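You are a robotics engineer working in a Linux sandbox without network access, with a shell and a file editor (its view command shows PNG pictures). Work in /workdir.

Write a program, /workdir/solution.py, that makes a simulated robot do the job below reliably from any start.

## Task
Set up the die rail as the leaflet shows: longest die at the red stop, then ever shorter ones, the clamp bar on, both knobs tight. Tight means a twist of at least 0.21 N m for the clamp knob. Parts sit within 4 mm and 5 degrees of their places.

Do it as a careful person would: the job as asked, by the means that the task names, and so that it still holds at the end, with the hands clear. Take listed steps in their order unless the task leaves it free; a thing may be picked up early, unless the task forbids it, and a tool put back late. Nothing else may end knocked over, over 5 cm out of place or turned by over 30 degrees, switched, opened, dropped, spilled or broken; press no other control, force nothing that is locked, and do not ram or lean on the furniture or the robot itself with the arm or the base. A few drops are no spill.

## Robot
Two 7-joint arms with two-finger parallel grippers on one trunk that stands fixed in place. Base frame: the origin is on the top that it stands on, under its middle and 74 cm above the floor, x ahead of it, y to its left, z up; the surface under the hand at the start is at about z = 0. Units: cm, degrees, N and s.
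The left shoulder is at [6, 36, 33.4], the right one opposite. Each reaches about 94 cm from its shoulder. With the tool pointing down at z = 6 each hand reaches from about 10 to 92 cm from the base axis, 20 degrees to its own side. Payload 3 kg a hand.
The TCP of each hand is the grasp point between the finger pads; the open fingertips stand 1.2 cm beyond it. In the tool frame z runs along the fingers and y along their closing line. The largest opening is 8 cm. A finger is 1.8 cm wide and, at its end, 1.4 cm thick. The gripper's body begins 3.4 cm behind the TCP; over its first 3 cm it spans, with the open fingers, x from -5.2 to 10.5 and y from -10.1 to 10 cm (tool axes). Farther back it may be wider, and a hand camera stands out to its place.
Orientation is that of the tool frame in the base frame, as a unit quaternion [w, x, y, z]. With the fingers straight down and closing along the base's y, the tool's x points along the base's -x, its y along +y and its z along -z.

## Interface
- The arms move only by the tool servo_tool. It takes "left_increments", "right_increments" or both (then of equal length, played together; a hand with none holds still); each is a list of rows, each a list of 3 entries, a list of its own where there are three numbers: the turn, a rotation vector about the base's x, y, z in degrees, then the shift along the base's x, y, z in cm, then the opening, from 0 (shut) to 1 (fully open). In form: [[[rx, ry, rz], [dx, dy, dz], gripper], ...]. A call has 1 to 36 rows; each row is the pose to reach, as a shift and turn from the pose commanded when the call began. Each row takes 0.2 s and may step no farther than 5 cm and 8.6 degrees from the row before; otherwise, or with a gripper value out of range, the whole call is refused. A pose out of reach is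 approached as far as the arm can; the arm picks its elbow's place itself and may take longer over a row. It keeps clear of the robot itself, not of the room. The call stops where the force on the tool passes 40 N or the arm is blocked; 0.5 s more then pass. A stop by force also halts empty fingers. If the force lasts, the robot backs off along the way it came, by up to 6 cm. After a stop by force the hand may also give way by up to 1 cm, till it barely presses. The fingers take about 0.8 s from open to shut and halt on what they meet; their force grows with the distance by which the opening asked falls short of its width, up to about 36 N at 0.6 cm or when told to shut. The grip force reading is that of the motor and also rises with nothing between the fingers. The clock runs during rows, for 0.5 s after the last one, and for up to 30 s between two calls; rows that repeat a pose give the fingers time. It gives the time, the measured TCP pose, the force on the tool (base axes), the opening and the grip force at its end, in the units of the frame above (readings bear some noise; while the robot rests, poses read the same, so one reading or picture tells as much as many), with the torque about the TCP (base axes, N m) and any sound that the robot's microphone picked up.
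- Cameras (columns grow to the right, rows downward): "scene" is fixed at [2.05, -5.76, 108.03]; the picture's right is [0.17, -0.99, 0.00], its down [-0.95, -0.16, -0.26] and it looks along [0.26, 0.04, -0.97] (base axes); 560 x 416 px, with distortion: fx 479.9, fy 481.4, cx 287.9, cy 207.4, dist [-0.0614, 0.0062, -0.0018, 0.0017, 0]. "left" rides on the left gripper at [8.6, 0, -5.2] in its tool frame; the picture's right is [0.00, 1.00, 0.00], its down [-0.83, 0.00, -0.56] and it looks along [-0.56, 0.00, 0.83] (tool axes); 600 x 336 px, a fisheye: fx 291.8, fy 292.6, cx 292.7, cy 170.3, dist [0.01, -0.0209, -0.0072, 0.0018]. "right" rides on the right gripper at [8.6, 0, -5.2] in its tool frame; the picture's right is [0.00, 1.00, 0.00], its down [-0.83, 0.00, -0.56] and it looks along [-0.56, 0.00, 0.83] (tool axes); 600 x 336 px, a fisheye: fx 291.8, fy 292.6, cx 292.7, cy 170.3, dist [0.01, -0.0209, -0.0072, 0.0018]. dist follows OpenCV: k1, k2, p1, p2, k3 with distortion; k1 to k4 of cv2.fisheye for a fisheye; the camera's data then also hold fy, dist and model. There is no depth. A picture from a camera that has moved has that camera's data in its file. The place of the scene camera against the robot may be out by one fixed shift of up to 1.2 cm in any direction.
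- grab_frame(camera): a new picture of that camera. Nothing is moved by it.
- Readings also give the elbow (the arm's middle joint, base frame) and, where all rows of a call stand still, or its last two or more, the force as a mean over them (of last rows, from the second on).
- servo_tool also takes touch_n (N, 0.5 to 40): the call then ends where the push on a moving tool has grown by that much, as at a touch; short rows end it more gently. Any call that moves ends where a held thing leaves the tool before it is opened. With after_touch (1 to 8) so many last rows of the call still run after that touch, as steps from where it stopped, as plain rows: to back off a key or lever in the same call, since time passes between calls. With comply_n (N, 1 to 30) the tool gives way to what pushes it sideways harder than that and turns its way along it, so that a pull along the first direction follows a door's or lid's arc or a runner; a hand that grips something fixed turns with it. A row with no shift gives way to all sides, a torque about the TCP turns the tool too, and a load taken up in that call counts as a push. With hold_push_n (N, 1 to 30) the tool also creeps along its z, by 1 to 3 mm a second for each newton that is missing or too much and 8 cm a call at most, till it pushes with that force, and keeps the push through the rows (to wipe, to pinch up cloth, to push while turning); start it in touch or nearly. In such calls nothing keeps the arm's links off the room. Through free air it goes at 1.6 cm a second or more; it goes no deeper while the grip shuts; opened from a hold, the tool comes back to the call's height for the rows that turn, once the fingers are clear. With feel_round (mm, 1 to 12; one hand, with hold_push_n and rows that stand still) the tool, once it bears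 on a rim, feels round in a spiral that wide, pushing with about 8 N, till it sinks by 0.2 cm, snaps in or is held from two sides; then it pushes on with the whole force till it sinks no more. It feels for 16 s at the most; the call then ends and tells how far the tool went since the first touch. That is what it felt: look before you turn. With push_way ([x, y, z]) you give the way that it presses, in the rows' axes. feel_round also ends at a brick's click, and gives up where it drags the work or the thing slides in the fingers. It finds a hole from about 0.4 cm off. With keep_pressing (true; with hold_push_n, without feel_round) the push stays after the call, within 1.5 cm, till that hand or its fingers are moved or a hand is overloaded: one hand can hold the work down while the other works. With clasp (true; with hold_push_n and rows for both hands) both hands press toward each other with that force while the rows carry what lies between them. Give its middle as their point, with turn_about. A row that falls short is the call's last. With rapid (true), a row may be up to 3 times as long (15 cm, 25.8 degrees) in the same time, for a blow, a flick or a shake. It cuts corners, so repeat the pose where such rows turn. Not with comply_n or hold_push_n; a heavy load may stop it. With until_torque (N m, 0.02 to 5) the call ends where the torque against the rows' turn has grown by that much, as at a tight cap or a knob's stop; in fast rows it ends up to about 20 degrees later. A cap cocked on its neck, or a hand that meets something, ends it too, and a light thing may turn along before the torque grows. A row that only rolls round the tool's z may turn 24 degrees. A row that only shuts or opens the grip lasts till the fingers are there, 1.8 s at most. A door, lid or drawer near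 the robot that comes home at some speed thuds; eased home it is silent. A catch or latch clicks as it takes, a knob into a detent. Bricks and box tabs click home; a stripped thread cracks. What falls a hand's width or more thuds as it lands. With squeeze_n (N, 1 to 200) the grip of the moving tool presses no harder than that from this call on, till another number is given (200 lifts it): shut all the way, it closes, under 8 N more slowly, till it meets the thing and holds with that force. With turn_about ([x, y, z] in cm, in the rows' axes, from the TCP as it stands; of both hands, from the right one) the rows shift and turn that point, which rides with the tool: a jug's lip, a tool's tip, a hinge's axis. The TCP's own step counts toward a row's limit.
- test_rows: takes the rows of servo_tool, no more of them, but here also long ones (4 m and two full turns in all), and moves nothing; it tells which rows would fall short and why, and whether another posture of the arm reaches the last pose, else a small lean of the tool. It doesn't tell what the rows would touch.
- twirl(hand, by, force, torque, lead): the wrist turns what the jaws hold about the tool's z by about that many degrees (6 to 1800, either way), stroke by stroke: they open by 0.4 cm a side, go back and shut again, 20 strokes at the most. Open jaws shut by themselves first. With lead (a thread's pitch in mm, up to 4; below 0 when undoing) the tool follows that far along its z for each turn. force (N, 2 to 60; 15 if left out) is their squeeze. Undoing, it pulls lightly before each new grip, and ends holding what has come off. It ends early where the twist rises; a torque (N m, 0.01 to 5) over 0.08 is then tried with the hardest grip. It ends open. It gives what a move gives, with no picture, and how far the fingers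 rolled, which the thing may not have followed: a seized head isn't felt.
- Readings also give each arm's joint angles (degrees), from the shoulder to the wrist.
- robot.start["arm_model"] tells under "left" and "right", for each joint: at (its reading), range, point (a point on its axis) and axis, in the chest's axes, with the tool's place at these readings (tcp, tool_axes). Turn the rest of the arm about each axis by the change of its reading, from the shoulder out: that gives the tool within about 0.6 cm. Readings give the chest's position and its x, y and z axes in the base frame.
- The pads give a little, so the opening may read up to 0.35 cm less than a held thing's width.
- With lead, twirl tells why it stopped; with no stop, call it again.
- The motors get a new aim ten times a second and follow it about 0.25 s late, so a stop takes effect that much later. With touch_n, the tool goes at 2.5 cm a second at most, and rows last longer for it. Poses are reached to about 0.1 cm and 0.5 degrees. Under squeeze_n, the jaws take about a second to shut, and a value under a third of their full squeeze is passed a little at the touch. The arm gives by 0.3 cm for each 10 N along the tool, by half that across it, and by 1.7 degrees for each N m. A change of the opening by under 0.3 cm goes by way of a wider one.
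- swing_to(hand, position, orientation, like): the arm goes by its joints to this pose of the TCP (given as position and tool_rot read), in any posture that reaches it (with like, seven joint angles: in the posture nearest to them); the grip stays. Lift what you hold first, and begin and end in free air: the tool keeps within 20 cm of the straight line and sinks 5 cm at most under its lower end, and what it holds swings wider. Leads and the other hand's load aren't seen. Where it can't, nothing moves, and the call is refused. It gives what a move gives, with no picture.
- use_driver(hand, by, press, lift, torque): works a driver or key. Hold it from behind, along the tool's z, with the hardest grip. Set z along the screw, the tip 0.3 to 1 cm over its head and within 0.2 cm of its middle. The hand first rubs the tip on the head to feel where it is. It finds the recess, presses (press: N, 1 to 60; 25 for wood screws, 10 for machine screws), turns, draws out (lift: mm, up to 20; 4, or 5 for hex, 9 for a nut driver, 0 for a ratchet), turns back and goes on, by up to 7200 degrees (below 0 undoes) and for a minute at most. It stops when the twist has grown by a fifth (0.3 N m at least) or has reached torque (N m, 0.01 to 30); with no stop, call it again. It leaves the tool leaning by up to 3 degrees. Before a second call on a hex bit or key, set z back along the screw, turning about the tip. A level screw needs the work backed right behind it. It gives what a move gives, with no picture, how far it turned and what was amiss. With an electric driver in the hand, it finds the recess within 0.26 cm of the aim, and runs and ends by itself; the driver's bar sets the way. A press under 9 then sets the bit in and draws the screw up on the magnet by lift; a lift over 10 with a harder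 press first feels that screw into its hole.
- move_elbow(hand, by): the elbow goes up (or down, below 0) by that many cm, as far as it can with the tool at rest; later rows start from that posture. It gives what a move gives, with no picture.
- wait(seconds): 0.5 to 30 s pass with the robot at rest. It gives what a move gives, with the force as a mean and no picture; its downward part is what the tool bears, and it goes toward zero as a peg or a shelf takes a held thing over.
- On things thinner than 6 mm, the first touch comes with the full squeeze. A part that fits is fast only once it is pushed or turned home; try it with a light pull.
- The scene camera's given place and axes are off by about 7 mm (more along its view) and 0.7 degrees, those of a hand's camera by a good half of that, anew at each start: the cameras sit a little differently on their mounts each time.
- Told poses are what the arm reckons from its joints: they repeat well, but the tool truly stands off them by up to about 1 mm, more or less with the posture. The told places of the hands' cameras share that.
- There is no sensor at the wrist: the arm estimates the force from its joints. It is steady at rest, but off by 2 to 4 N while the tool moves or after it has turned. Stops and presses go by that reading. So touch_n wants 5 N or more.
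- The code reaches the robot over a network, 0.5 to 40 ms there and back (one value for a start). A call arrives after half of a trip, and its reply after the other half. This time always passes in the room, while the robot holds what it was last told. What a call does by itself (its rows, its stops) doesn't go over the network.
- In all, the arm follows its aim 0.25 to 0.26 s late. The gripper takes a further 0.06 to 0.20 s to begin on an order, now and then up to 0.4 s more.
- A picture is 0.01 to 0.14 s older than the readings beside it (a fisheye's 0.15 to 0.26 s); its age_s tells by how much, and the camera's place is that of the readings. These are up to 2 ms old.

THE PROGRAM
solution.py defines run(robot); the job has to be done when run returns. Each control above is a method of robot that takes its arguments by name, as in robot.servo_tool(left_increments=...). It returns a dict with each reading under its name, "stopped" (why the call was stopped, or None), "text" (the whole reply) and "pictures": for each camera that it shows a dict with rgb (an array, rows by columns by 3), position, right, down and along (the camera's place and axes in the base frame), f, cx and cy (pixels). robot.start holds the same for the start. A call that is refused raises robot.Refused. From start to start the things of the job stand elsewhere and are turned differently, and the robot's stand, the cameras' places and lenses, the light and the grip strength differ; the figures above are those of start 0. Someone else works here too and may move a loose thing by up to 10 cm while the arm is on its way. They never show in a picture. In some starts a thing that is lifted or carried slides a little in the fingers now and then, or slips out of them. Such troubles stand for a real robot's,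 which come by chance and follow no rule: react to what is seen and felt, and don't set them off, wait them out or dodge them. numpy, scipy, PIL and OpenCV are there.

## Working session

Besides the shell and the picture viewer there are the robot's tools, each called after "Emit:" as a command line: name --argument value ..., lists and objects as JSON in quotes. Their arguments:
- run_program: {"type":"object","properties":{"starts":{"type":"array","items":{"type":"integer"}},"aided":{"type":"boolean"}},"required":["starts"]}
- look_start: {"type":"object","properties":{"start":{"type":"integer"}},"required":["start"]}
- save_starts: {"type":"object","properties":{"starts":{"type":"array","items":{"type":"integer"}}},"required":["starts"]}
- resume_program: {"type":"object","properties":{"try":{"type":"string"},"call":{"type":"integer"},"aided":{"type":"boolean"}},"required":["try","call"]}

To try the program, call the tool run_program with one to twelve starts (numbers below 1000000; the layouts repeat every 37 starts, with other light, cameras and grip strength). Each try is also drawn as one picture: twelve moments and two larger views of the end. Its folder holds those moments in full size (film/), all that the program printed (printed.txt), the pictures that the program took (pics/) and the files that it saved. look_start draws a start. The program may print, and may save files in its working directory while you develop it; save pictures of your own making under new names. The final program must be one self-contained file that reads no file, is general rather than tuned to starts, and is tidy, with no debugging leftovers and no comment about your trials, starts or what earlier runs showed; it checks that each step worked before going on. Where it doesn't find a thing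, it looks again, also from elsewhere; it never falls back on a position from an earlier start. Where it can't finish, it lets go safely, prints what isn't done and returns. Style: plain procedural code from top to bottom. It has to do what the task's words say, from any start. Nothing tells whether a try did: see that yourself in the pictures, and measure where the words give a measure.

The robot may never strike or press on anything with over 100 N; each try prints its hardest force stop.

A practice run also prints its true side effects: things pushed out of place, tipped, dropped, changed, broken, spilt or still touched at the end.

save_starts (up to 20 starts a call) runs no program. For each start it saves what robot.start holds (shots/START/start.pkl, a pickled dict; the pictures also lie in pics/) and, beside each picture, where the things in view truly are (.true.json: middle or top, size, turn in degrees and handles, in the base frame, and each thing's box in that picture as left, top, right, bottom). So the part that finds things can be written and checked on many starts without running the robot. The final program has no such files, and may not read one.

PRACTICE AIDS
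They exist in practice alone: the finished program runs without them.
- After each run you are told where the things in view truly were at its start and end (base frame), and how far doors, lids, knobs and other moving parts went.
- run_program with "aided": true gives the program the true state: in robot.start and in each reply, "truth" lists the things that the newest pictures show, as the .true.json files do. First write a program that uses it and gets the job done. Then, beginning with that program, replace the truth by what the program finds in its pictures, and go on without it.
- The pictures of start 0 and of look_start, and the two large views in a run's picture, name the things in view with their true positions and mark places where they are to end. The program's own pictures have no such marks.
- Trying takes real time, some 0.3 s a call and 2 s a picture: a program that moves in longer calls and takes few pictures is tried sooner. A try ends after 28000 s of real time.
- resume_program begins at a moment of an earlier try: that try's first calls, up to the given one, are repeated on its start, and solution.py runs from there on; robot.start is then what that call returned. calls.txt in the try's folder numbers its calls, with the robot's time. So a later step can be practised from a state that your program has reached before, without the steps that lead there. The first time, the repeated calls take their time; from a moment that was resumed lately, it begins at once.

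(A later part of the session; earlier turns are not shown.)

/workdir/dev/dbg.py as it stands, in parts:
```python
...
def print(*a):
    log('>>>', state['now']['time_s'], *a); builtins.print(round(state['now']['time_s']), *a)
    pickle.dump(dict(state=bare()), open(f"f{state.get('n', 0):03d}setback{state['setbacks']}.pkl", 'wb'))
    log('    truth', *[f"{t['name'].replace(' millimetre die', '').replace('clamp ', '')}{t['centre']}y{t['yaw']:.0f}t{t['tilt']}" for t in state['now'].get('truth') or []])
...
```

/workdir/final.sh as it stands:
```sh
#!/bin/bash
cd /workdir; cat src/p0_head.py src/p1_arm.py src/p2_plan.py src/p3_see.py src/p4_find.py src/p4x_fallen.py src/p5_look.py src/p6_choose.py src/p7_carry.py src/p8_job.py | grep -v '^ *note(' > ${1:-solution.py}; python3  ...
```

Emit:
resume_program --try "034_start588207" --call 352 --aided true

```text
start 588207: the program ran to its end; ended at 554 s after 27 calls; force stops 0; side effects: ds bar is still touched; picture: runs/036_start588207/film.png
truly, at the start (base frame, cm): seventy millimetre die middle [17.7, 23.7, 2.6], turned 12.0 degrees; fifty millimetre die middle [42.7, -16.0, 2.6], turned 71.0 degrees; forty millimetre die middle [26.4, 32.6, 2.6], turned 157.0 degrees; thirty millimetre die middle [47.2, -41.1, 2.6], turned -80.0 degrees; twenty five millimetre die middle [26.6, -14.5, 2.6], turned 80.0 degrees; twenty millimetre die middle [26.9, 54.9, 2.6], turned 76.0 degrees; fifteen millimetre die middle [25.0, -29.1, 2.6], turned -57.0 degrees; clamp bar middle [25.4, 7.5, 0.5], turned -90.0 degrees; clamp knob middle [41.3, 7.1, 1.2], turned 133.0 degrees; clamp knob middle [45.8, -4.1, 1.2], turned -75.0 degrees; die leaflet middle [64.2, 4.7, 13.3], turned -88.0 degrees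; die holder middle [35.0, 33.5, 1.1], turned -90.0 degrees
truly, at the end (base frame, cm): seventy millimetre die middle [34.0, 9.1, 4.4], turned -90.0 degrees; fifty millimetre die middle [34.0, 3.1, 4.4], turned 90.0 degrees; forty millimetre die middle [34.0, -1.4, 4.4], turned -90.0 degrees; thirty millimetre die middle [34.0, -4.9, 4.4], turned -90.0 degrees; twenty five millimetre die middle [34.0, -7.6, 4.4], turned 90.0 degrees; twenty millimetre die middle [34.0, -9.9, 4.4], turned -90.0 degrees; fifteen millimetre die middle [34.0, -11.7, 4.4], turned -90.0 degrees; clamp bar middle [31.6, 0.0, 4.5], turned 90.0 degrees; clamp knob middle [41.3, 7.1, 1.2], turned 133.0 degrees; clamp knob middle [45.8, -4.1, 1.2], turned -75.0 degrees; die holder middle [35.0, -33.5, 1.1], turned -90.0 degrees; die holder middle [35.0, 33.5, 1.1], turned -90.0 degrees; die leaflet middle [64.2, 4.7, 13.3], turned -88.0 degrees
[31.7, 16.09, 5.75] [-0.8, -2.0, -0.6] | [31.57, -16.23, 5.61] [-0.8, 1.9, -1.4] 
shift -0.17
[31.59, 16.1, 5.81] [1.1, -1.9, -1.7] | [31.53, -16.22, 5.62] [1.8, 0.6, -1.8] 
[31.58, 16.07, 5.69] [1.4, -1.5, -1.4] | [31.53, -16.22, 5.52] [2.8, 0.2, -1.5] 
[31.57, 16.09, 5.62] [1.8, -3.6, -2.5] | [31.52, -16.21, 5.44] [3.4, 1.4, -0.5] 
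[31.57, 16.08, 5.52] [2.2, -2.0, -3.0] | [31.51, -16.22, 5.32] [4.7, 0.5, -0.1] 
[31.58, 16.09, 5.43] [3.5, -4.9, -2.6] | [31.53, -16.21, 5.22] [3.3, 0.7, 0.2] 
[31.59, 16.07, 5.32] [1.2, -1.6, -3.3] | [31.53, -16.22, 5.15] [5.1, 1.4, -0.3] 
[31.58, 16.09, 5.25] [0.9, -3.3, -4.1] | [31.54, -16.2, 5.01] [4.8, 1.7, 1.8] 
[31.58, 16.08, 5.15] [2.7, -3.9, -2.6] | [31.53, -16.23, 4.96] [3.0, 0.9, 2.3] 
[31.58, 16.08, 5.14] [1.7, -3.3, 0.4] | [31.53, -16.23, 4.96] [1.9, 0.8, 10.3] 
[31.58, 16.08, 5.14] [1.5, -2.8, 2.8] | [31.53, -16.23, 4.95] [1.6, 0.0, 17.5] 
[31.59, 16.1, 5.35] [4.3, -0.7, -5.0] | [31.52, -16.2, 5.17] [3.5, 0.4, -3.1] 
shift 0.1
[31.59, 16.11, 5.32] [1.8, 0.0, -3.2] | [31.52, -16.19, 5.14] [-0.1, -0.6, -2.3] 
[31.59, 16.11, 5.28] [0.2, 1.9, -2.9] | [31.53, -16.18, 5.09] [1.1, -0.4, -2.3] 
[31.62, 16.11, 5.14] [-0.1, 0.4, -3.1] | [31.52, -16.19, 4.98] [0.7, 0.1, -2.0] 
[31.63, 16.12, 5.11] [-1.4, 0.6, -3.3] | [31.53, -16.18, 4.96] [-2.4, -0.6, 3.3] 
[31.64, 16.12, 5.11] [-3.3, 1.6, 1.7] | [31.53, -16.18, 4.95] [-1.0, -0.3, 4.8] 
[31.64, 16.12, 5.11] [-3.4, 2.4, 6.3] | [31.53, -16.18, 4.95] [-1.8, -0.9, 9.4] 
[31.64, 16.12, 5.11] [-4.0, 2.2, 11.4] | [31.53, -16.18, 4.95] [-4.1, -1.6, 15.1] 
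[31.63, 16.14, 5.29] [-1.5, -0.5, -3.2] | [31.55, -16.17, 5.11] [-1.7, 0.1, -2.4] 
shift 0.1
[31.64, 16.1, 5.3] [-1.8, -1.9, -4.5] | [31.62, -16.22, 5.09] [-2.7, 1.3, -2.5] 
[31.65, 16.1, 5.2] [-1.4, 1.1, -3.4] | [31.6, -16.22, 5.05] [-2.6, 0.2, -2.4] 
[31.67, 16.08, 5.14] [-1.6, 0.5, -1.0] | [31.6, -16.22, 5.04] [-1.9, 0.0, 4.8] 
[31.67, 16.08, 5.14] [-3.4, 2.3, 1.8] | [31.62, -16.23, 5.04] [-2.0, -0.7, 9.9] 
[31.67, 16.08, 5.13] [-3.1, 2.2, 5.1] | [31.62, -16.23, 5.04] [-2.5, -1.0, 15.0] 
[31.67, 16.07, 5.12] [-4.8, 2.7, 10.4] | [31.59, -16.2, 4.91] [-2.8, -1.4, 14.2] 
[31.66, 16.08, 5.34] [-0.9, -0.9, -2.1] | [31.58, -16.21, 5.1] [-0.9, 0.0, -2.8]
```

```bash
cd /workdir && ./final.sh > /dev/null; python3 - <<'E'
import re
for s in (588207,440507,310580):
    L=[l.split() for l in open(f'runs/033_start{s}/calls.txt')]
    k=[l[3] for l in L]; t=[float(l[1]) for l in L]
    for i in range(len(k)-6):
        if k[i:i+6]==['servo_tool','wait','grab_frame','wait','grab_frame','servo_tool'] and k[i-1]=='servo_tool':
            j=i+5; out=[]
            while k[j]=='servo_tool': out.append((L[j][0],round(t[j]-t[j-1],1))); j+=1
            print(s,t[i],out)
E
```

```text
588207 629.2 [('414', 1.4), ('415', 4.0), ('416', 1.1), ('417', 0.9), ('418', 1.3), ('419', 1.5)]
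440507 668.5 [('429', 1.4), ('430', 3.8), ('431', 0.9), ('432', 1.5), ('433', 1.6)]
310580 596.2 [('377', 1.4), ('378', 3.7), ('379', 1.2), ('380', 1.1), ('381', 1.5)]
```

```bash
cd /workdir && cat > solution.py <<'E'
def run(robot):
    r = robot.start
    print([l for l in r['text'].split('\n') if l.startswith('stop')], r['left_position'], r['right_position'], r['left_tool_rot'], r['right_tool_rot'])
    rows = [[[0,0,0],[0,0,-2.5*(i+1)/17],0] for i in range(17)]
    r = robot.servo_tool(left_increments=rows, right_increments=rows, touch_n=10)
    print(r['left_position'], r['left_force'], '|', r['right_position'], r['right_force'], (r['stopped'] or '')[:75])
E
```

```text
(no output)
```

Emit:
resume_program --try "033_start440507" --call 429 --aided true

```text
start 440507: the program ran to its end; ended at 676 s after 1 calls; force stops 1, the hardest at 40 N; side effects: ds bar is still touched; picture: runs/037_start440507/film.png
truly, at the start (base frame, cm): seventy millimetre die middle [43.5, 35.6, 3.6], turned -80.0 degrees; fifty millimetre die middle [32.7, -30.1, 2.6], turned 164.0 degrees; forty millimetre die middle [37.3, 11.0, 2.6], turned -103.0 degrees; thirty millimetre die middle [21.5, -27.2, 1.3], turned 144.0 degrees; twenty five millimetre die middle [22.7, -19.8, 2.6], turned -25.0 degrees; twenty millimetre die middle [42.9, 51.8, 1.3], turned -57.0 degrees; fifteen millimetre die middle [41.5, -27.4, 3.6], turned -96.0 degrees; clamp bar middle [16.6, -3.5, 0.5], turned -96.0 degrees; clamp knob middle [44.8, 11.9, 1.2], turned -162.0 degrees; clamp knob middle [38.6, 0.9, 1.2], turned -57.0 degrees; die holder middle [41.9, -23.7, 1.1], turned -96.0 degrees; die holder middle [43.7, 34.6, 1.1], turned -80.0 degrees;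 die leaflet middle [60.2, 9.8, 13.3], turned -89.0 degrees
truly, at the end (base frame, cm): seventy millimetre die middle [29.0, 9.1, 4.4], turned -90.0 degrees; fifty millimetre die middle [29.0, 3.1, 4.4], turned 90.0 degrees; forty millimetre die middle [29.0, -1.4, 4.4], turned -90.0 degrees; thirty millimetre die middle [29.0, -4.9, 4.4], turned 90.0 degrees; twenty five millimetre die middle [29.0, -7.6, 4.4], turned 90.0 degrees; twenty millimetre die middle [29.0, -9.9, 4.4], turned 90.0 degrees; fifteen millimetre die middle [29.0, -11.6, 4.4], turned -90.0 degrees; clamp bar middle [26.5, 0.0, 4.3], turned -90.0 degrees; clamp knob middle [44.8, 11.9, 1.2], turned -162.0 degrees; clamp knob middle [38.6, 0.9, 1.2], turned -57.0 degrees; die holder middle [41.9, -23.7, 1.1], turned -96.0 degrees; die holder middle [43.7, 34.6, 1.1], turned -80.0 degrees; die leaflet middle [60.2, 9.8, 13.3], turned -89.0 degrees
['stops so far: 1, the hardest at 40 N'] [26.5, 16.27, 7.32] [26.53, -16.23, 7.22] [0.002, 0.707, 0.707, 0.0] [0.0, -0.707, 0.707, -0.001]
[26.48, 16.28, 5.05] [-0.1, 1.3, 2.5] | [26.54, -16.24, 4.99] [1.7, 0.3, -0.4] stopped in row 17 (right hand): the force on the tool changed by as much as
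```

Emit:
resume_program --try "033_start310580" --call 377 --aided true

```text
start 310580: the program ran to its end; ended at 604 s after 1 calls; force stops 1, the hardest at 40 N; side effects: ds bar is still touched; picture: runs/038_start310580/film.png
truly, at the start (base frame, cm): seventy millimetre die middle [32.3, 39.0, 3.6], turned -82.0 degrees; fifty millimetre die middle [42.9, -25.8, 1.3], turned -30.0 degrees; forty millimetre die middle [39.3, 20.4, 2.6], turned 56.0 degrees; thirty millimetre die middle [40.9, -36.8, 2.6], turned -4.0 degrees; twenty five millimetre die middle [28.5, -22.8, 2.6], turned -166.0 degrees; twenty millimetre die middle [44.8, 42.7, 2.6], turned -55.0 degrees; fifteen millimetre die middle [24.7, -35.0, 2.6], turned 44.0 degrees; clamp bar middle [23.2, -4.7, 0.5], turned -91.0 degrees; clamp knob middle [46.1, 2.7, 1.2], turned -138.0 degrees; clamp knob middle [41.7, -15.9, 1.2], turned -124.0 degrees; die leaflet middle [64.4, -4.8, 13.3], turned -82.0 degrees; die holder middle [32.5, 38.0, 1.1], turned -82.0 degrees; die holder middle [35.0, -33.5, 1.1], turned -90.0 degrees
truly, at the end (base frame, cm): seventy millimetre die middle [34.0, 9.1, 4.4], turned -90.0 degrees; fifty millimetre die middle [34.0, 3.1, 4.4], turned 90.0 degrees; forty millimetre die middle [34.0, -1.4, 4.4], turned 90.0 degrees; thirty millimetre die middle [34.0, -4.9, 4.4], turned 90.0 degrees; twenty five millimetre die middle [34.0, -7.6, 4.4], turned -90.0 degrees; twenty millimetre die middle [34.0, -9.9, 4.4], turned -90.0 degrees; fifteen millimetre die middle [34.0, -11.7, 4.4], turned -90.0 degrees; clamp bar middle [31.5, -0.1, 4.3], turned -90.0 degrees; clamp knob middle [46.1, 2.7, 1.2], turned -138.0 degrees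; clamp knob middle [41.7, -15.9, 1.2], turned -124.0 degrees; die holder middle [35.0, -33.5, 1.1], turned -90.0 degrees; die holder middle [32.4, 38.0, 1.1], turned -82.0 degrees; die leaflet middle [64.4, -4.8, 13.3], turned -82.0 degrees
['stops so far: 1, the hardest at 40 N'] [31.56, 16.13, 7.39] [31.52, -16.3, 7.19] [-0.092, 0.701, 0.701, 0.09] [0.001, -0.707, 0.707, 0.001]
[31.56, 16.1, 5.12] [-1.2, -1.0, -1.0] | [31.53, -16.33, 4.96] [-1.0, 0.9, 0.0] stopped in row 17 (right hand): the force on the tool changed by as much as
```

```bash
cd /workdir && ./final.sh >/dev/null; cat > dev/seq.py <<'E'
import sys
for d in sys.argv[1:]:
    L=[l.split() for l in open(d+'/calls.txt')]; t0=0; out=''; prev=None
    print('==',d)
    for l in L:
        n,t,k=int(l[0]),float(l[1]),l[3]; dt=t-t0; t0=t
        if k=='swing_to':
            if prev!='swing_to' and 's' in out: print(out); out=''
            if not out: out=f'#{n} t{t:.0f} '
            out+='W'
        elif k=='grab_frame': out+='[P]'
        elif k=='servo_tool': out+=f' s{dt:.1f}'
        elif k=='twirl': out+=' T'
        prev=k
    print(out)
E
python3 dev/seq.py runs/033_start440507 runs/033_start310580 | cut -c1-200; cat runs/033_start440507/pics/007_left.json | head -c 900
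```

```text
== runs/033_start440507
 s1.1
#3 t4 WW[P]W[P]W[P]W[P]W[P]W[P]W[P]WW[P]W[P]W[P]W[P]W[P]W[P]W[P]WW[P]WW[P]WW[P]WWWW[P]WW[P]WW[P]WWWW[P]WWWWW[P]WW s1.3
#89 t153 WW[P] s1.3 s3.3 s1.3 s1.3 s1.5
#98 t167 W[P] s2.1 s2.1[P] s2.3 s2.9 s1.1 s0.9 s2.3 s1.3 s1.1 s1.5 s1.1[P] s2.3
#117 t192 WW[P] s1.4 s3.3 s1.3 s1.3 s1.5
#126 t206 WW[P] s1.9 s1.9[P] s2.2 s2.7 s1.1 s0.9 s1.9 s1.3 s1.3 s1.5 s1.1[P]
#145 t231 WW s2.0
#148 t238 WW[P] s2.1 s3.3 s1.3 s1.3 s1.5
#157 t251 W[P] s1.8 s1.9[P] s2.0 s2.8 s0.9 s0.9 s1.9 s1.5 s1.3 s1.5 s1.1[P]
#175 t277 WW s2.1
#178 t283 WW[P] s1.2 s3.5 s1.3 s1.5 s1.6
#187 t298 WWW[P] s1.6 s2.7 s2.9 s1.4 s1.1 s1.5 s1.3
#199 t319 WW s2.1
#202 t326 WW[P] s1.3 s3.3 s1.3 s1.3 s1.5
#211 t341 WW[P] s1.5 s2.9 s2.8 s1.5 s1.3 s1.5 s1.3 s1.6
#223 t361 WW[P] s1.3 s3.5 s1.3 s1.3 s1.5
#232 t374 WW[P] s1.7 s2.1[P] s2.0 s2.8 s1.2 s0.9 s2.0 s1.3 s1.1 s1.5 s1.1[P]
#251 t400 WW s1.9
#254 t407 WW[P] s1.3 s3.5 s2.0 s1.3 s1.5
#263 t421 WW[P] s1.9 s2.1[P] s2.1 s2.8 s1.3 s0.9 s2.3 s1.3 s1.1 s1.5 s1.1[P] s2.8
#283 t448 WWWW[P] s1.3 s3.3 s1.8 s1.3 s1.5
#294 t467 WWW[P] s1.6 s2.9 s2.6 s1.3 s1.4 s1.5 s1.3 s1.9
#307 t489 WW[P] s1.3 s3.3 s1.3 s1.3 s1.5
#316 t502 WWWW[P] s1.8 s2.1[P] s2.1 s3.0 s1.1 s1.0 s2.0 s1.4 s1.2 s1.4 s1.2[P] s1.9
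#338 t532 W[P] s1.3 s3.3 s1.3 s1.3 s1.5
#346 t544 W[P] s1.7 s2.1[P] s3.9 s1.8 s0.9 s4.2 s1.2 s0.9 s1.9 s1.4 s1.1 s1.5 s1.1[P]
#366 t573 WW[P]W[P] s13.2
#374 t593 WWWWWWW[P] s2.1 s3.5 s2.3 s1.5 s2.5
#388 t619 WWWW[P] s1.3 s3.5 s1.3 s1.3 s1.5
#399 t637 W[P] s1.4 s2.0 s2.7 s1.3 s1.1 s1.5 s0.9 s1.3
#410 t652 WWWW[P][P] s1.3 s2.1 s1.3 s1.0 s1.5 s1.3 s1.3[P][P] s1.4 s3.8 s0.9 s1.5 s1.6[P][P]
#438 t685 WW s1.4
#441 t690 WW[P] s1.2 s3.5 s1.3 s1.3 s1.5
#450 t704 WWW[P] s2.6[P] s1.8 s1.7 s0.9 s6.5 s2.6 s1.1 s1.5 s0.9
#466 t733 WW s1.3
#469 t740 WW[P] s1.2 s3.5 s1.3 s1.3 s1.5
#478 t754 WWW[P] s2.7[P] s1.7 s1.8 s1.1 s6.5 s2.3 s1.3 s1.5 s0.9
#494 t784 WW s0.9
#497 t789 WW[P] s1.0 s3.1 T T T T s1.3 s1.6 s1.1[P]
#512 t968 WW s0.9
#515 t974 WW[P] s1.8 s3.1 T T T T s1.4 s1.5 s0.9[P]
#531 t1154 WW
== runs/033_start310580
 s1.5
#3 t5 WW[P]W[P]W[P]W[P]W[P]W[P]W[P]WW[P]W[P]W[P]W[P]W[P]W[P]W[P]WW[P]W[P]WW[P]WWWW[P]WW[P]W[P]WWWW[P]WWWW[P]WW s1.3
#86 t156 WW[P] s1.4 s3.3 s1.4 s1.3 s1.5
#95 t171 WWWW[P] s2.1 s2.2[P] s2.4 s3.1 s1.2 s1.0 s2.2 s1.6 s1.2 s1.5 s1.1[P] s3.3
#117 t206 WW[P] s1.6 s3.3 s1.3 s1.4 s1.5
#126 t221 WW[P] s1.7 s2.8 s2.6 s1.3 s1.1 s1.5 s1.4
#137 t240 W s1.4
#139 t244 WW[P] s1.3 s3.4 s1.3 s1.3 s1.6
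#148 t257 WW[P] s2.0 s1.9[P] s2.2 s2.9 s1.1 s1.0 s1.8 s1.4 s1.1 s1.5 s1.2[P]
#167 t284 WW s1.1
#170 t289 WW[P] s1.3 s3.6 s1.3 s1.3 s1.6
#179 t303 W[P] s1.9 s1.9[P] s2.1 s2.9 s1.2 s1.0 s2.3 s1.3 s1.1 s1.5 s1.2[P]
#197 t327 WW s1.2
#200 t332 WW[P] s1.3 s3.5 s1.4 s1.3 s1.5
#209 t346 WW[P] s1.9 s2.1[P] s2.0 s2.9 s1.3 s0.9 s2.1 s1.3 s1.3 s1.5 s1.2[P] s2.1
#229 t374 W[P] s1.2 s3.4 s1.3 s1.3 s1.6
#237 t386 W[P] s1.9 s2.1[P] s2.1 s3.0 s1.2 s0.9 s1.7 s1.4 s1.1 s1.6 s1.1[P] s2.1
#256 t411 WW[P] s1.3 s3.5 s1.3 s1.4 s1.5
#265 t425 WW[P] s1.8 s2.1[P] s2.2 s3.2 s1.3 s1.7 s2.4 s1.4 s1.3 s1.5 s1.2[P] s2.6
#285 t454 WWWW[P] s1.3 s3.5 s1.3 s1.4 s1.5
#296 t471 WW[P] s1.7 s1.9[P] s4.2 s1.7 s1.0 s4.0 s1.2 s0.9 s1.6 s1.1 s1.5 s1.2[P]
#316 t501 WWW[P]WWWW[P]WW s1.4
#330 t533 WW[P] s1.4 s3.3 s4.3 s1.6 s2.0
#339 t551 WW[P] s1.4 s3.3 s1.3 s1.4 s1.5
#348 t565 W[P] s1.5 s1.9 s2.8 s1.2 s1.2 s1.5 s0.9 s1.4
#359 t580 WWW[P][P] s1.4 s2.1 s1.5 s1.0 s1.5 s1.3 s1.3[P][P] s1.4 s3.7 s1.2 s1.1 s1.5[P][P]
#386 t614 WW s1.1
#389 t620 WW[P] s1.2 s3.6 s1.3 s1.3 s1.6
#398 t636 WWW[P] s2.7[P] s1.8 s1.8 s1.4 s6.5 s2.7 s1.1 s1.5 s1.0
#414 t666 WW s2.0
#417 t672 WW[P] s1.3 s3.5 s2.1 s1.5 s1.5
#426 t688 WWW[P] s2.7[P] s1.8 s2.5 s1.0 s6.5 s2.7 s1.6 s1.5 s0.9 s1.3
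#443 t720 WW[P] s1.0 s3.1 T T T T T s1.0 s1.5 s1.1[P]
#459 t911 WW s0.9
#462 t916 WW[P] s1.8 s3.2 T T T T s1.1 s1.6 s0.9[P]
#478 t1118 WW
{"position": [20.07, -0.01, 42.12], "right": [0.0029, 1.0, 0.0017], "down": [0.9781, -0.0033, 0.2081], "along": [0.2081, 0.0011, -0.9781], "f": 291.8, "cx": 292.7, "cy": 170.3, "fy": 292.6, "dist": [0.01, -0.0209, -0.0072, 0.0018], "model": "fisheye", "age_s": 0.204}
```

```bash
cd /workdir && sed -n 372,389p runs/033_start440507/calls.txt; grep -h -A5 '^SLIDE' runs/0[23]*/log.txt | grep -E 'SLIDE|hold_push' | sed -E 's/ J\[[^]]*\]//g' | cut -c1-200; grep -h -B1 "hold_push_n': 7" runs/0[23]*/log.txt | sed -E 's/ J\[[^]]*\]//g' | cut -c1-200
cat > solution.py <<'E'
def run(robot):
    r = robot.start
    print([l for l in r['text'].split('\n') if l.startswith('stop')], r['left_position'], r['right_position'], r['left_tool_rot'], r['right_tool_rot'], r['left_gripper_width'], r['right_gripper_width'], r['left_force'], r['right_force'])
E
```

```text
372 578.7 s grab_frame
373 591.9 s servo_tool
374 593.2 s swing_to
375 595.8 s swing_to
376 597.6 s swing_to
377 600.1 s swing_to
378 602.0 s swing_to
379 603.8 s swing_to
380 605.1 s swing_to
381 606.1 s wait
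382 606.1 s grab_frame
383 608.2 s servo_tool
384 611.7 s servo_tool
385 614.0 s servo_tool
386 615.5 s servo_tool
387 618.0 s servo_tool
388 619.4 s swing_to
389 621.3 s swing_to
SLIDE left [ 3.  -0.4  0. ]
SLIDE left [-3.   0.1  0. ]
SLIDE left [-3.  -0.4  0. ]
SLIDE left [ 2.3 -5.4  0. ]
SLIDE bar right [5. 5. 0.] 2.6
SLIDE bar left [-5. -5.  0.] 0.7
SLIDE bar right [3. 5. 0.] 3.2
SLIDE bar right [-3.  0.  0.] 0.4
SLIDE bar right [-3.  0.  0.] 0.6
SLIDE bar left [8. 0. 0.] 2.1
SLIDE bar left [3. 0. 0.] 1.4
SLIDE bar left [3. 5. 0.] 2.2
SLIDE bar left [-3. -5.  0.] 0.8
SLIDE bar left [-3.  0.  0.] 0.2
SLIDE bar right [ 5. -5.  0.] 2.1
SLIDE bar right [-5.  5.  0.] 0.3
SLIDE bar left [ 8. -5.  0.] 1.1
SLIDE bar left [-3.  0.  0.] 1.1
SLIDE bar left [ 0. -5.  0.] 3.2
SLIDE bar right [-3.  0.  0.] 0.4
   . servo_tool 786.6 {'touch_n': 9} l [14.88, -2.57, 2.24] F[0.2, 0.8, 2.7] M[-0.08, -0.04, 0.03] w0.0 
   . servo_tool 789.5 {'hold_push_n': 7} l [17.73, -2.99, 2.23] F[-1.0, 0.3, 6.6] M[0.0, 0.09, 0.03] w0.0 
--
   . servo_tool 936.5 {'touch_n': 9} l [23.29, -4.79, 2.19] F[-0.1, 2.0, -1.0] M[-0.17, -0.09, 0.12] w0.0 
   . servo_tool 939.4 {'hold_push_n': 7} l [20.52, -4.67, 2.18] F[3.3, 0.5, 8.5] M[0.37, -0.03, -0.11] w0.0 
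--
   . servo_tool 570.9 {'touch_n': 9} l [23.66, -18.24, 2.22] F[1.1, 1.1, -1.1] M[-0.2, 0.14, 0.17] w0.0 
   . servo_tool 573.9 {'hold_push_n': 7} l [20.87, -18.7, 2.18] F[5.8, 1.3, 7.1] M[0.09, 0.24, -0.01] w0.0 
--
   . servo_tool 659.3 {'touch_n': 9} l [14.02, -6.73, 2.23] F[-0.5, -1.5, 3.4] M[0.07, -0.06, 0.11] w0.0 
   . servo_tool 663.1 {'hold_push_n': 7} l [15.65, -10.14, 2.27] F[-0.9, 0.0, 0.5] M[0.22, -0.1, 0.11] w0.0 stopped in row 17 (left hand): the force on the tool passed  stops so far: 1, the hardest at
--
   . servo_tool 636.2 {'touch_n': 9} r [12.4, 1.86, 2.24] F[0.0, -0.2, 1.9] M[0.14, 0.12, -0.08] w0.0 
   . servo_tool 642.1 {'hold_push_n': 7, 'push_way': [0, 0, -1]} r [17.25, 6.74, 2.24] F[-2.4, -1.4, 5.8] M[-0.05, -0.11, -0.12] w0.0 
--
   . servo_tool 564.2 {'touch_n': 9} l [26.22, -4.11, 2.23] F[1.5, 2.5, 1.9] M[-0.16, 0.06, 0.19] w0.0 
   . servo_tool 570.1 {'hold_push_n': 7, 'push_way': [0, 0, -1]} l [21.27, -9.07, 2.23] F[3.0, 3.1, 6.2] M[0.15, 0.12, 0.1] w0.0 
--
   . servo_tool 592.9 {'touch_n': 9} r [11.82, 2.59, 2.52] F[-1.4, 0.4, 1.5] M[-0.08, -0.27, 0.15] w0.0 
   . servo_tool 598.0 {'hold_push_n': 7, 'push_way': [0, 0, -1]} r [14.66, 7.56, 2.48] F[-2.9, -4.9, 8.8] M[0.03, -0.4, -0.12] w0.0 
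--
   . servo_tool 452.8 {'touch_n': 9} r [25.41, 7.54, 2.24] F[0.6, -0.9, 2.5] M[0.22, 0.12, -0.01] w0.0 
   . servo_tool 455.9 {'hold_push_n': 7, 'push_way': [0, 0, -1]} r [22.6, 7.58, 2.24] F[4.4, 0.5, 7.3] M[0.29, 0.25, -0.15] w0.0 
--
   . servo_tool 491.5 {'touch_n': 9} r [22.64, 7.57, 2.24] F[-1.1, -2.2, 0.2] M[0.21, -0.33, 0.03] w0.0 
   . servo_tool 494.6 {'hold_push_n': 7, 'push_way': [0, 0, -1]} r [19.82, 7.72, 2.24] F[0.1, -2.3, 8.8] M[0.24, -0.34, -0.15] w0.0 
--
   . servo_tool 679.5 {'touch_n': 9} l [12.89, 0.5, 2.2] F[-0.1, -1.7, 4.1] M[0.01, -0.31, 0.04] w0.0 
   . servo_tool 686.0 {'hold_push_n': 7, 'push_way': [0, 0, -1]} l [20.82, 0.43, 2.22] F[-4.0, -2.1, 7.5] M[0.15, -0.17, -0.29] w0.0 
--
   . servo_tool 461.7 {'touch_n': 9} l [15.26, -4.1, 2.21] F[-0.5, 1.9, 1.1] M[-0.06, -0.06, -0.2] w0.0 
   . servo_tool 464.8 {'hold_push_n': 7, 'push_way': [0, 0, -1]} l [18.19, -4.25, 2.21] F[-3.5, -3.0, 8.6] M[0.15, -0.23, -0.19] w0.0 
--
   . servo_tool 619.6 {'touch_n': 9} l [15.16, -2.49, 2.27] F[-0.3, 0.5, -1.2] M[0.01, -0.1, -0.03] w0.0 
   . servo_tool 624.7 {'hold_push_n': 7, 'push_way': [0, 0, -1]} l [18.02, 2.39, 2.25] F[-0.7, -3.5, 5.6] M[0.02, -0.1, -0.11] w0.0 
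--
   . servo_tool 523.7 {'touch_n': 9} l [23.22, -4.91, 2.24] F[-0.7, 1.0, -0.4] M[0.08, 0.07, 0.07] w0.0 
   . servo_tool 528.8 {'hold_push_n': 7, 'push_way': [0, 0, -1]} l [20.19, -9.97, 2.23] F[3.0, -0.4, 6.1] M[0.31, 0.2, 0.05] w0.0 
--
   . servo_tool 562.7 {'touch_n': 9} l [23.45, -18.42, 2.23] F[1.2, 0.6, -0.1] M[0.03, 0.04, 0.04] w0.0 
   . servo_tool 565.8 {'hold_push_n': 7, 'push_way': [0, 0, -1]} l [20.64, -18.58, 2.17] F[5.2, 0.8, 8.8] M[0.14, 0.15, -0.13] w0.0 
--
   . servo_tool 561.1 {'touch_n': 9} r [13.1, 0.55, 2.22] F[0.1, 0.2, 0.4] M[-0.03, -0.01, 0.01] w0.0 
   . servo_tool 567.0 {'hold_push_n': 7, 'push_way': [0, 0, -1]} r [17.92, -4.43, 2.23] F[-2.4, 6.3, 6.6] M[-0.2, 0.02, -0.04] w0.0 
--
   . servo_tool 699.0 {'touch_n': 9} r [25.35, 7.13, 2.23] F[0.7, 0.2, -1.9] M[-0.07, 0.04, -0.01] w0.0 
   . servo_tool 705.0 {'hold_push_n': 7, 'push_way': [0, 0, -1]} r [20.57, 12.15, 2.23] F[3.8, -4.4, 9.2] M[-0.07, 0.1, 0.01] w0.0 
--
   . servo_tool 1785.6 {'touch_n': 9} l [13.94, -6.77, 2.23] F[0.9, 0.4, 1.7] M[0.14, 0.02, 0.07] w0.0 
   . servo_tool 1793.1 {'hold_push_n': 7, 'push_way': [0, 0, -1]} l [21.81, -11.71, 2.21] F[-2.9, 3.6, 7.4] M[0.05, -0.17, -0.15] w0.0 
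--
   . servo_tool 609.7 {'touch_n': 9} l [23.46, -4.64, 2.27] F[0.0, 1.1, 1.3] M[-0.04, -0.07, 0.0] w0.0 
   . servo_tool 612.9 {'hold_push_n': 7, 'push_way': [0, 0, -1]} l [20.6, -4.87, 2.26] F[5.6, -0.4, 6.3] M[0.1, 0.1, -0.06] w0.0 
--
   . servo_tool 589.0 {'touch_n': 9} l [16.53, -3.54, 2.23] F[0.5, -1.4, -1.2] M[0.22, 0.09, -0.13] w0.0 
   . servo_tool 593.6 {'hold_push_n': 7, 'push_way': [0, 0, -1]} l [16.65, -8.51, 2.22] F[-0.3, 1.1, 6.0] M[-0.02, 0.15, -0.13] w0.0 
--
   . servo_tool 455.6 {'touch_n': 9} r [25.41, 7.55, 2.21] F[-0.8, -1.2, 0.4] M[0.19, -0.02, 0.0] w0.0 
   . servo_tool 458.8 {'hold_push_n': 7, 'push_way': [0, 0, -1]} r [22.44, 7.65, 2.2] F[1.3, -1.2, 7.3] M[0.26, 0.31, 0.05] w0.0 
```

```bash
cd /workdir && ls && cat final.sh && wc -l src/* final_v3.py && ./final.sh && cmp solution.py final_v3.py && echo same
```

```text
__pycache__
build.sh
dev
final.sh
final_v1.py
final_v2.py
final_v3.py
pics
runs
shots
solution.py
src
src_v1
src_v2
start0
#!/bin/bash
cd /workdir; cat src/p0_head.py src/p1_arm.py src/p2_plan.py src/p3_see.py src/p4_find.py src/p4x_fallen.py src/p5_look.py src/p6_choose.py src/p7_carry.py src/p8_job.py | grep -v '^ *note(' > ${1:-solution.py}; python3 dev/lint.py ${1:-solution.py}
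   149 src/p0_head.py
    99 src/p1_arm.py
   266 src/p2_plan.py
   353 src/p3_see.py
   291 src/p4_find.py
    74 src/p4x_fallen.py
   222 src/p5_look.py
   230 src/p6_choose.py
   180 src/p7_carry.py
   277 src/p8_job.py
  2125 final_v3.py
  4266 total
unused top ['run']
2126 lines
same
```

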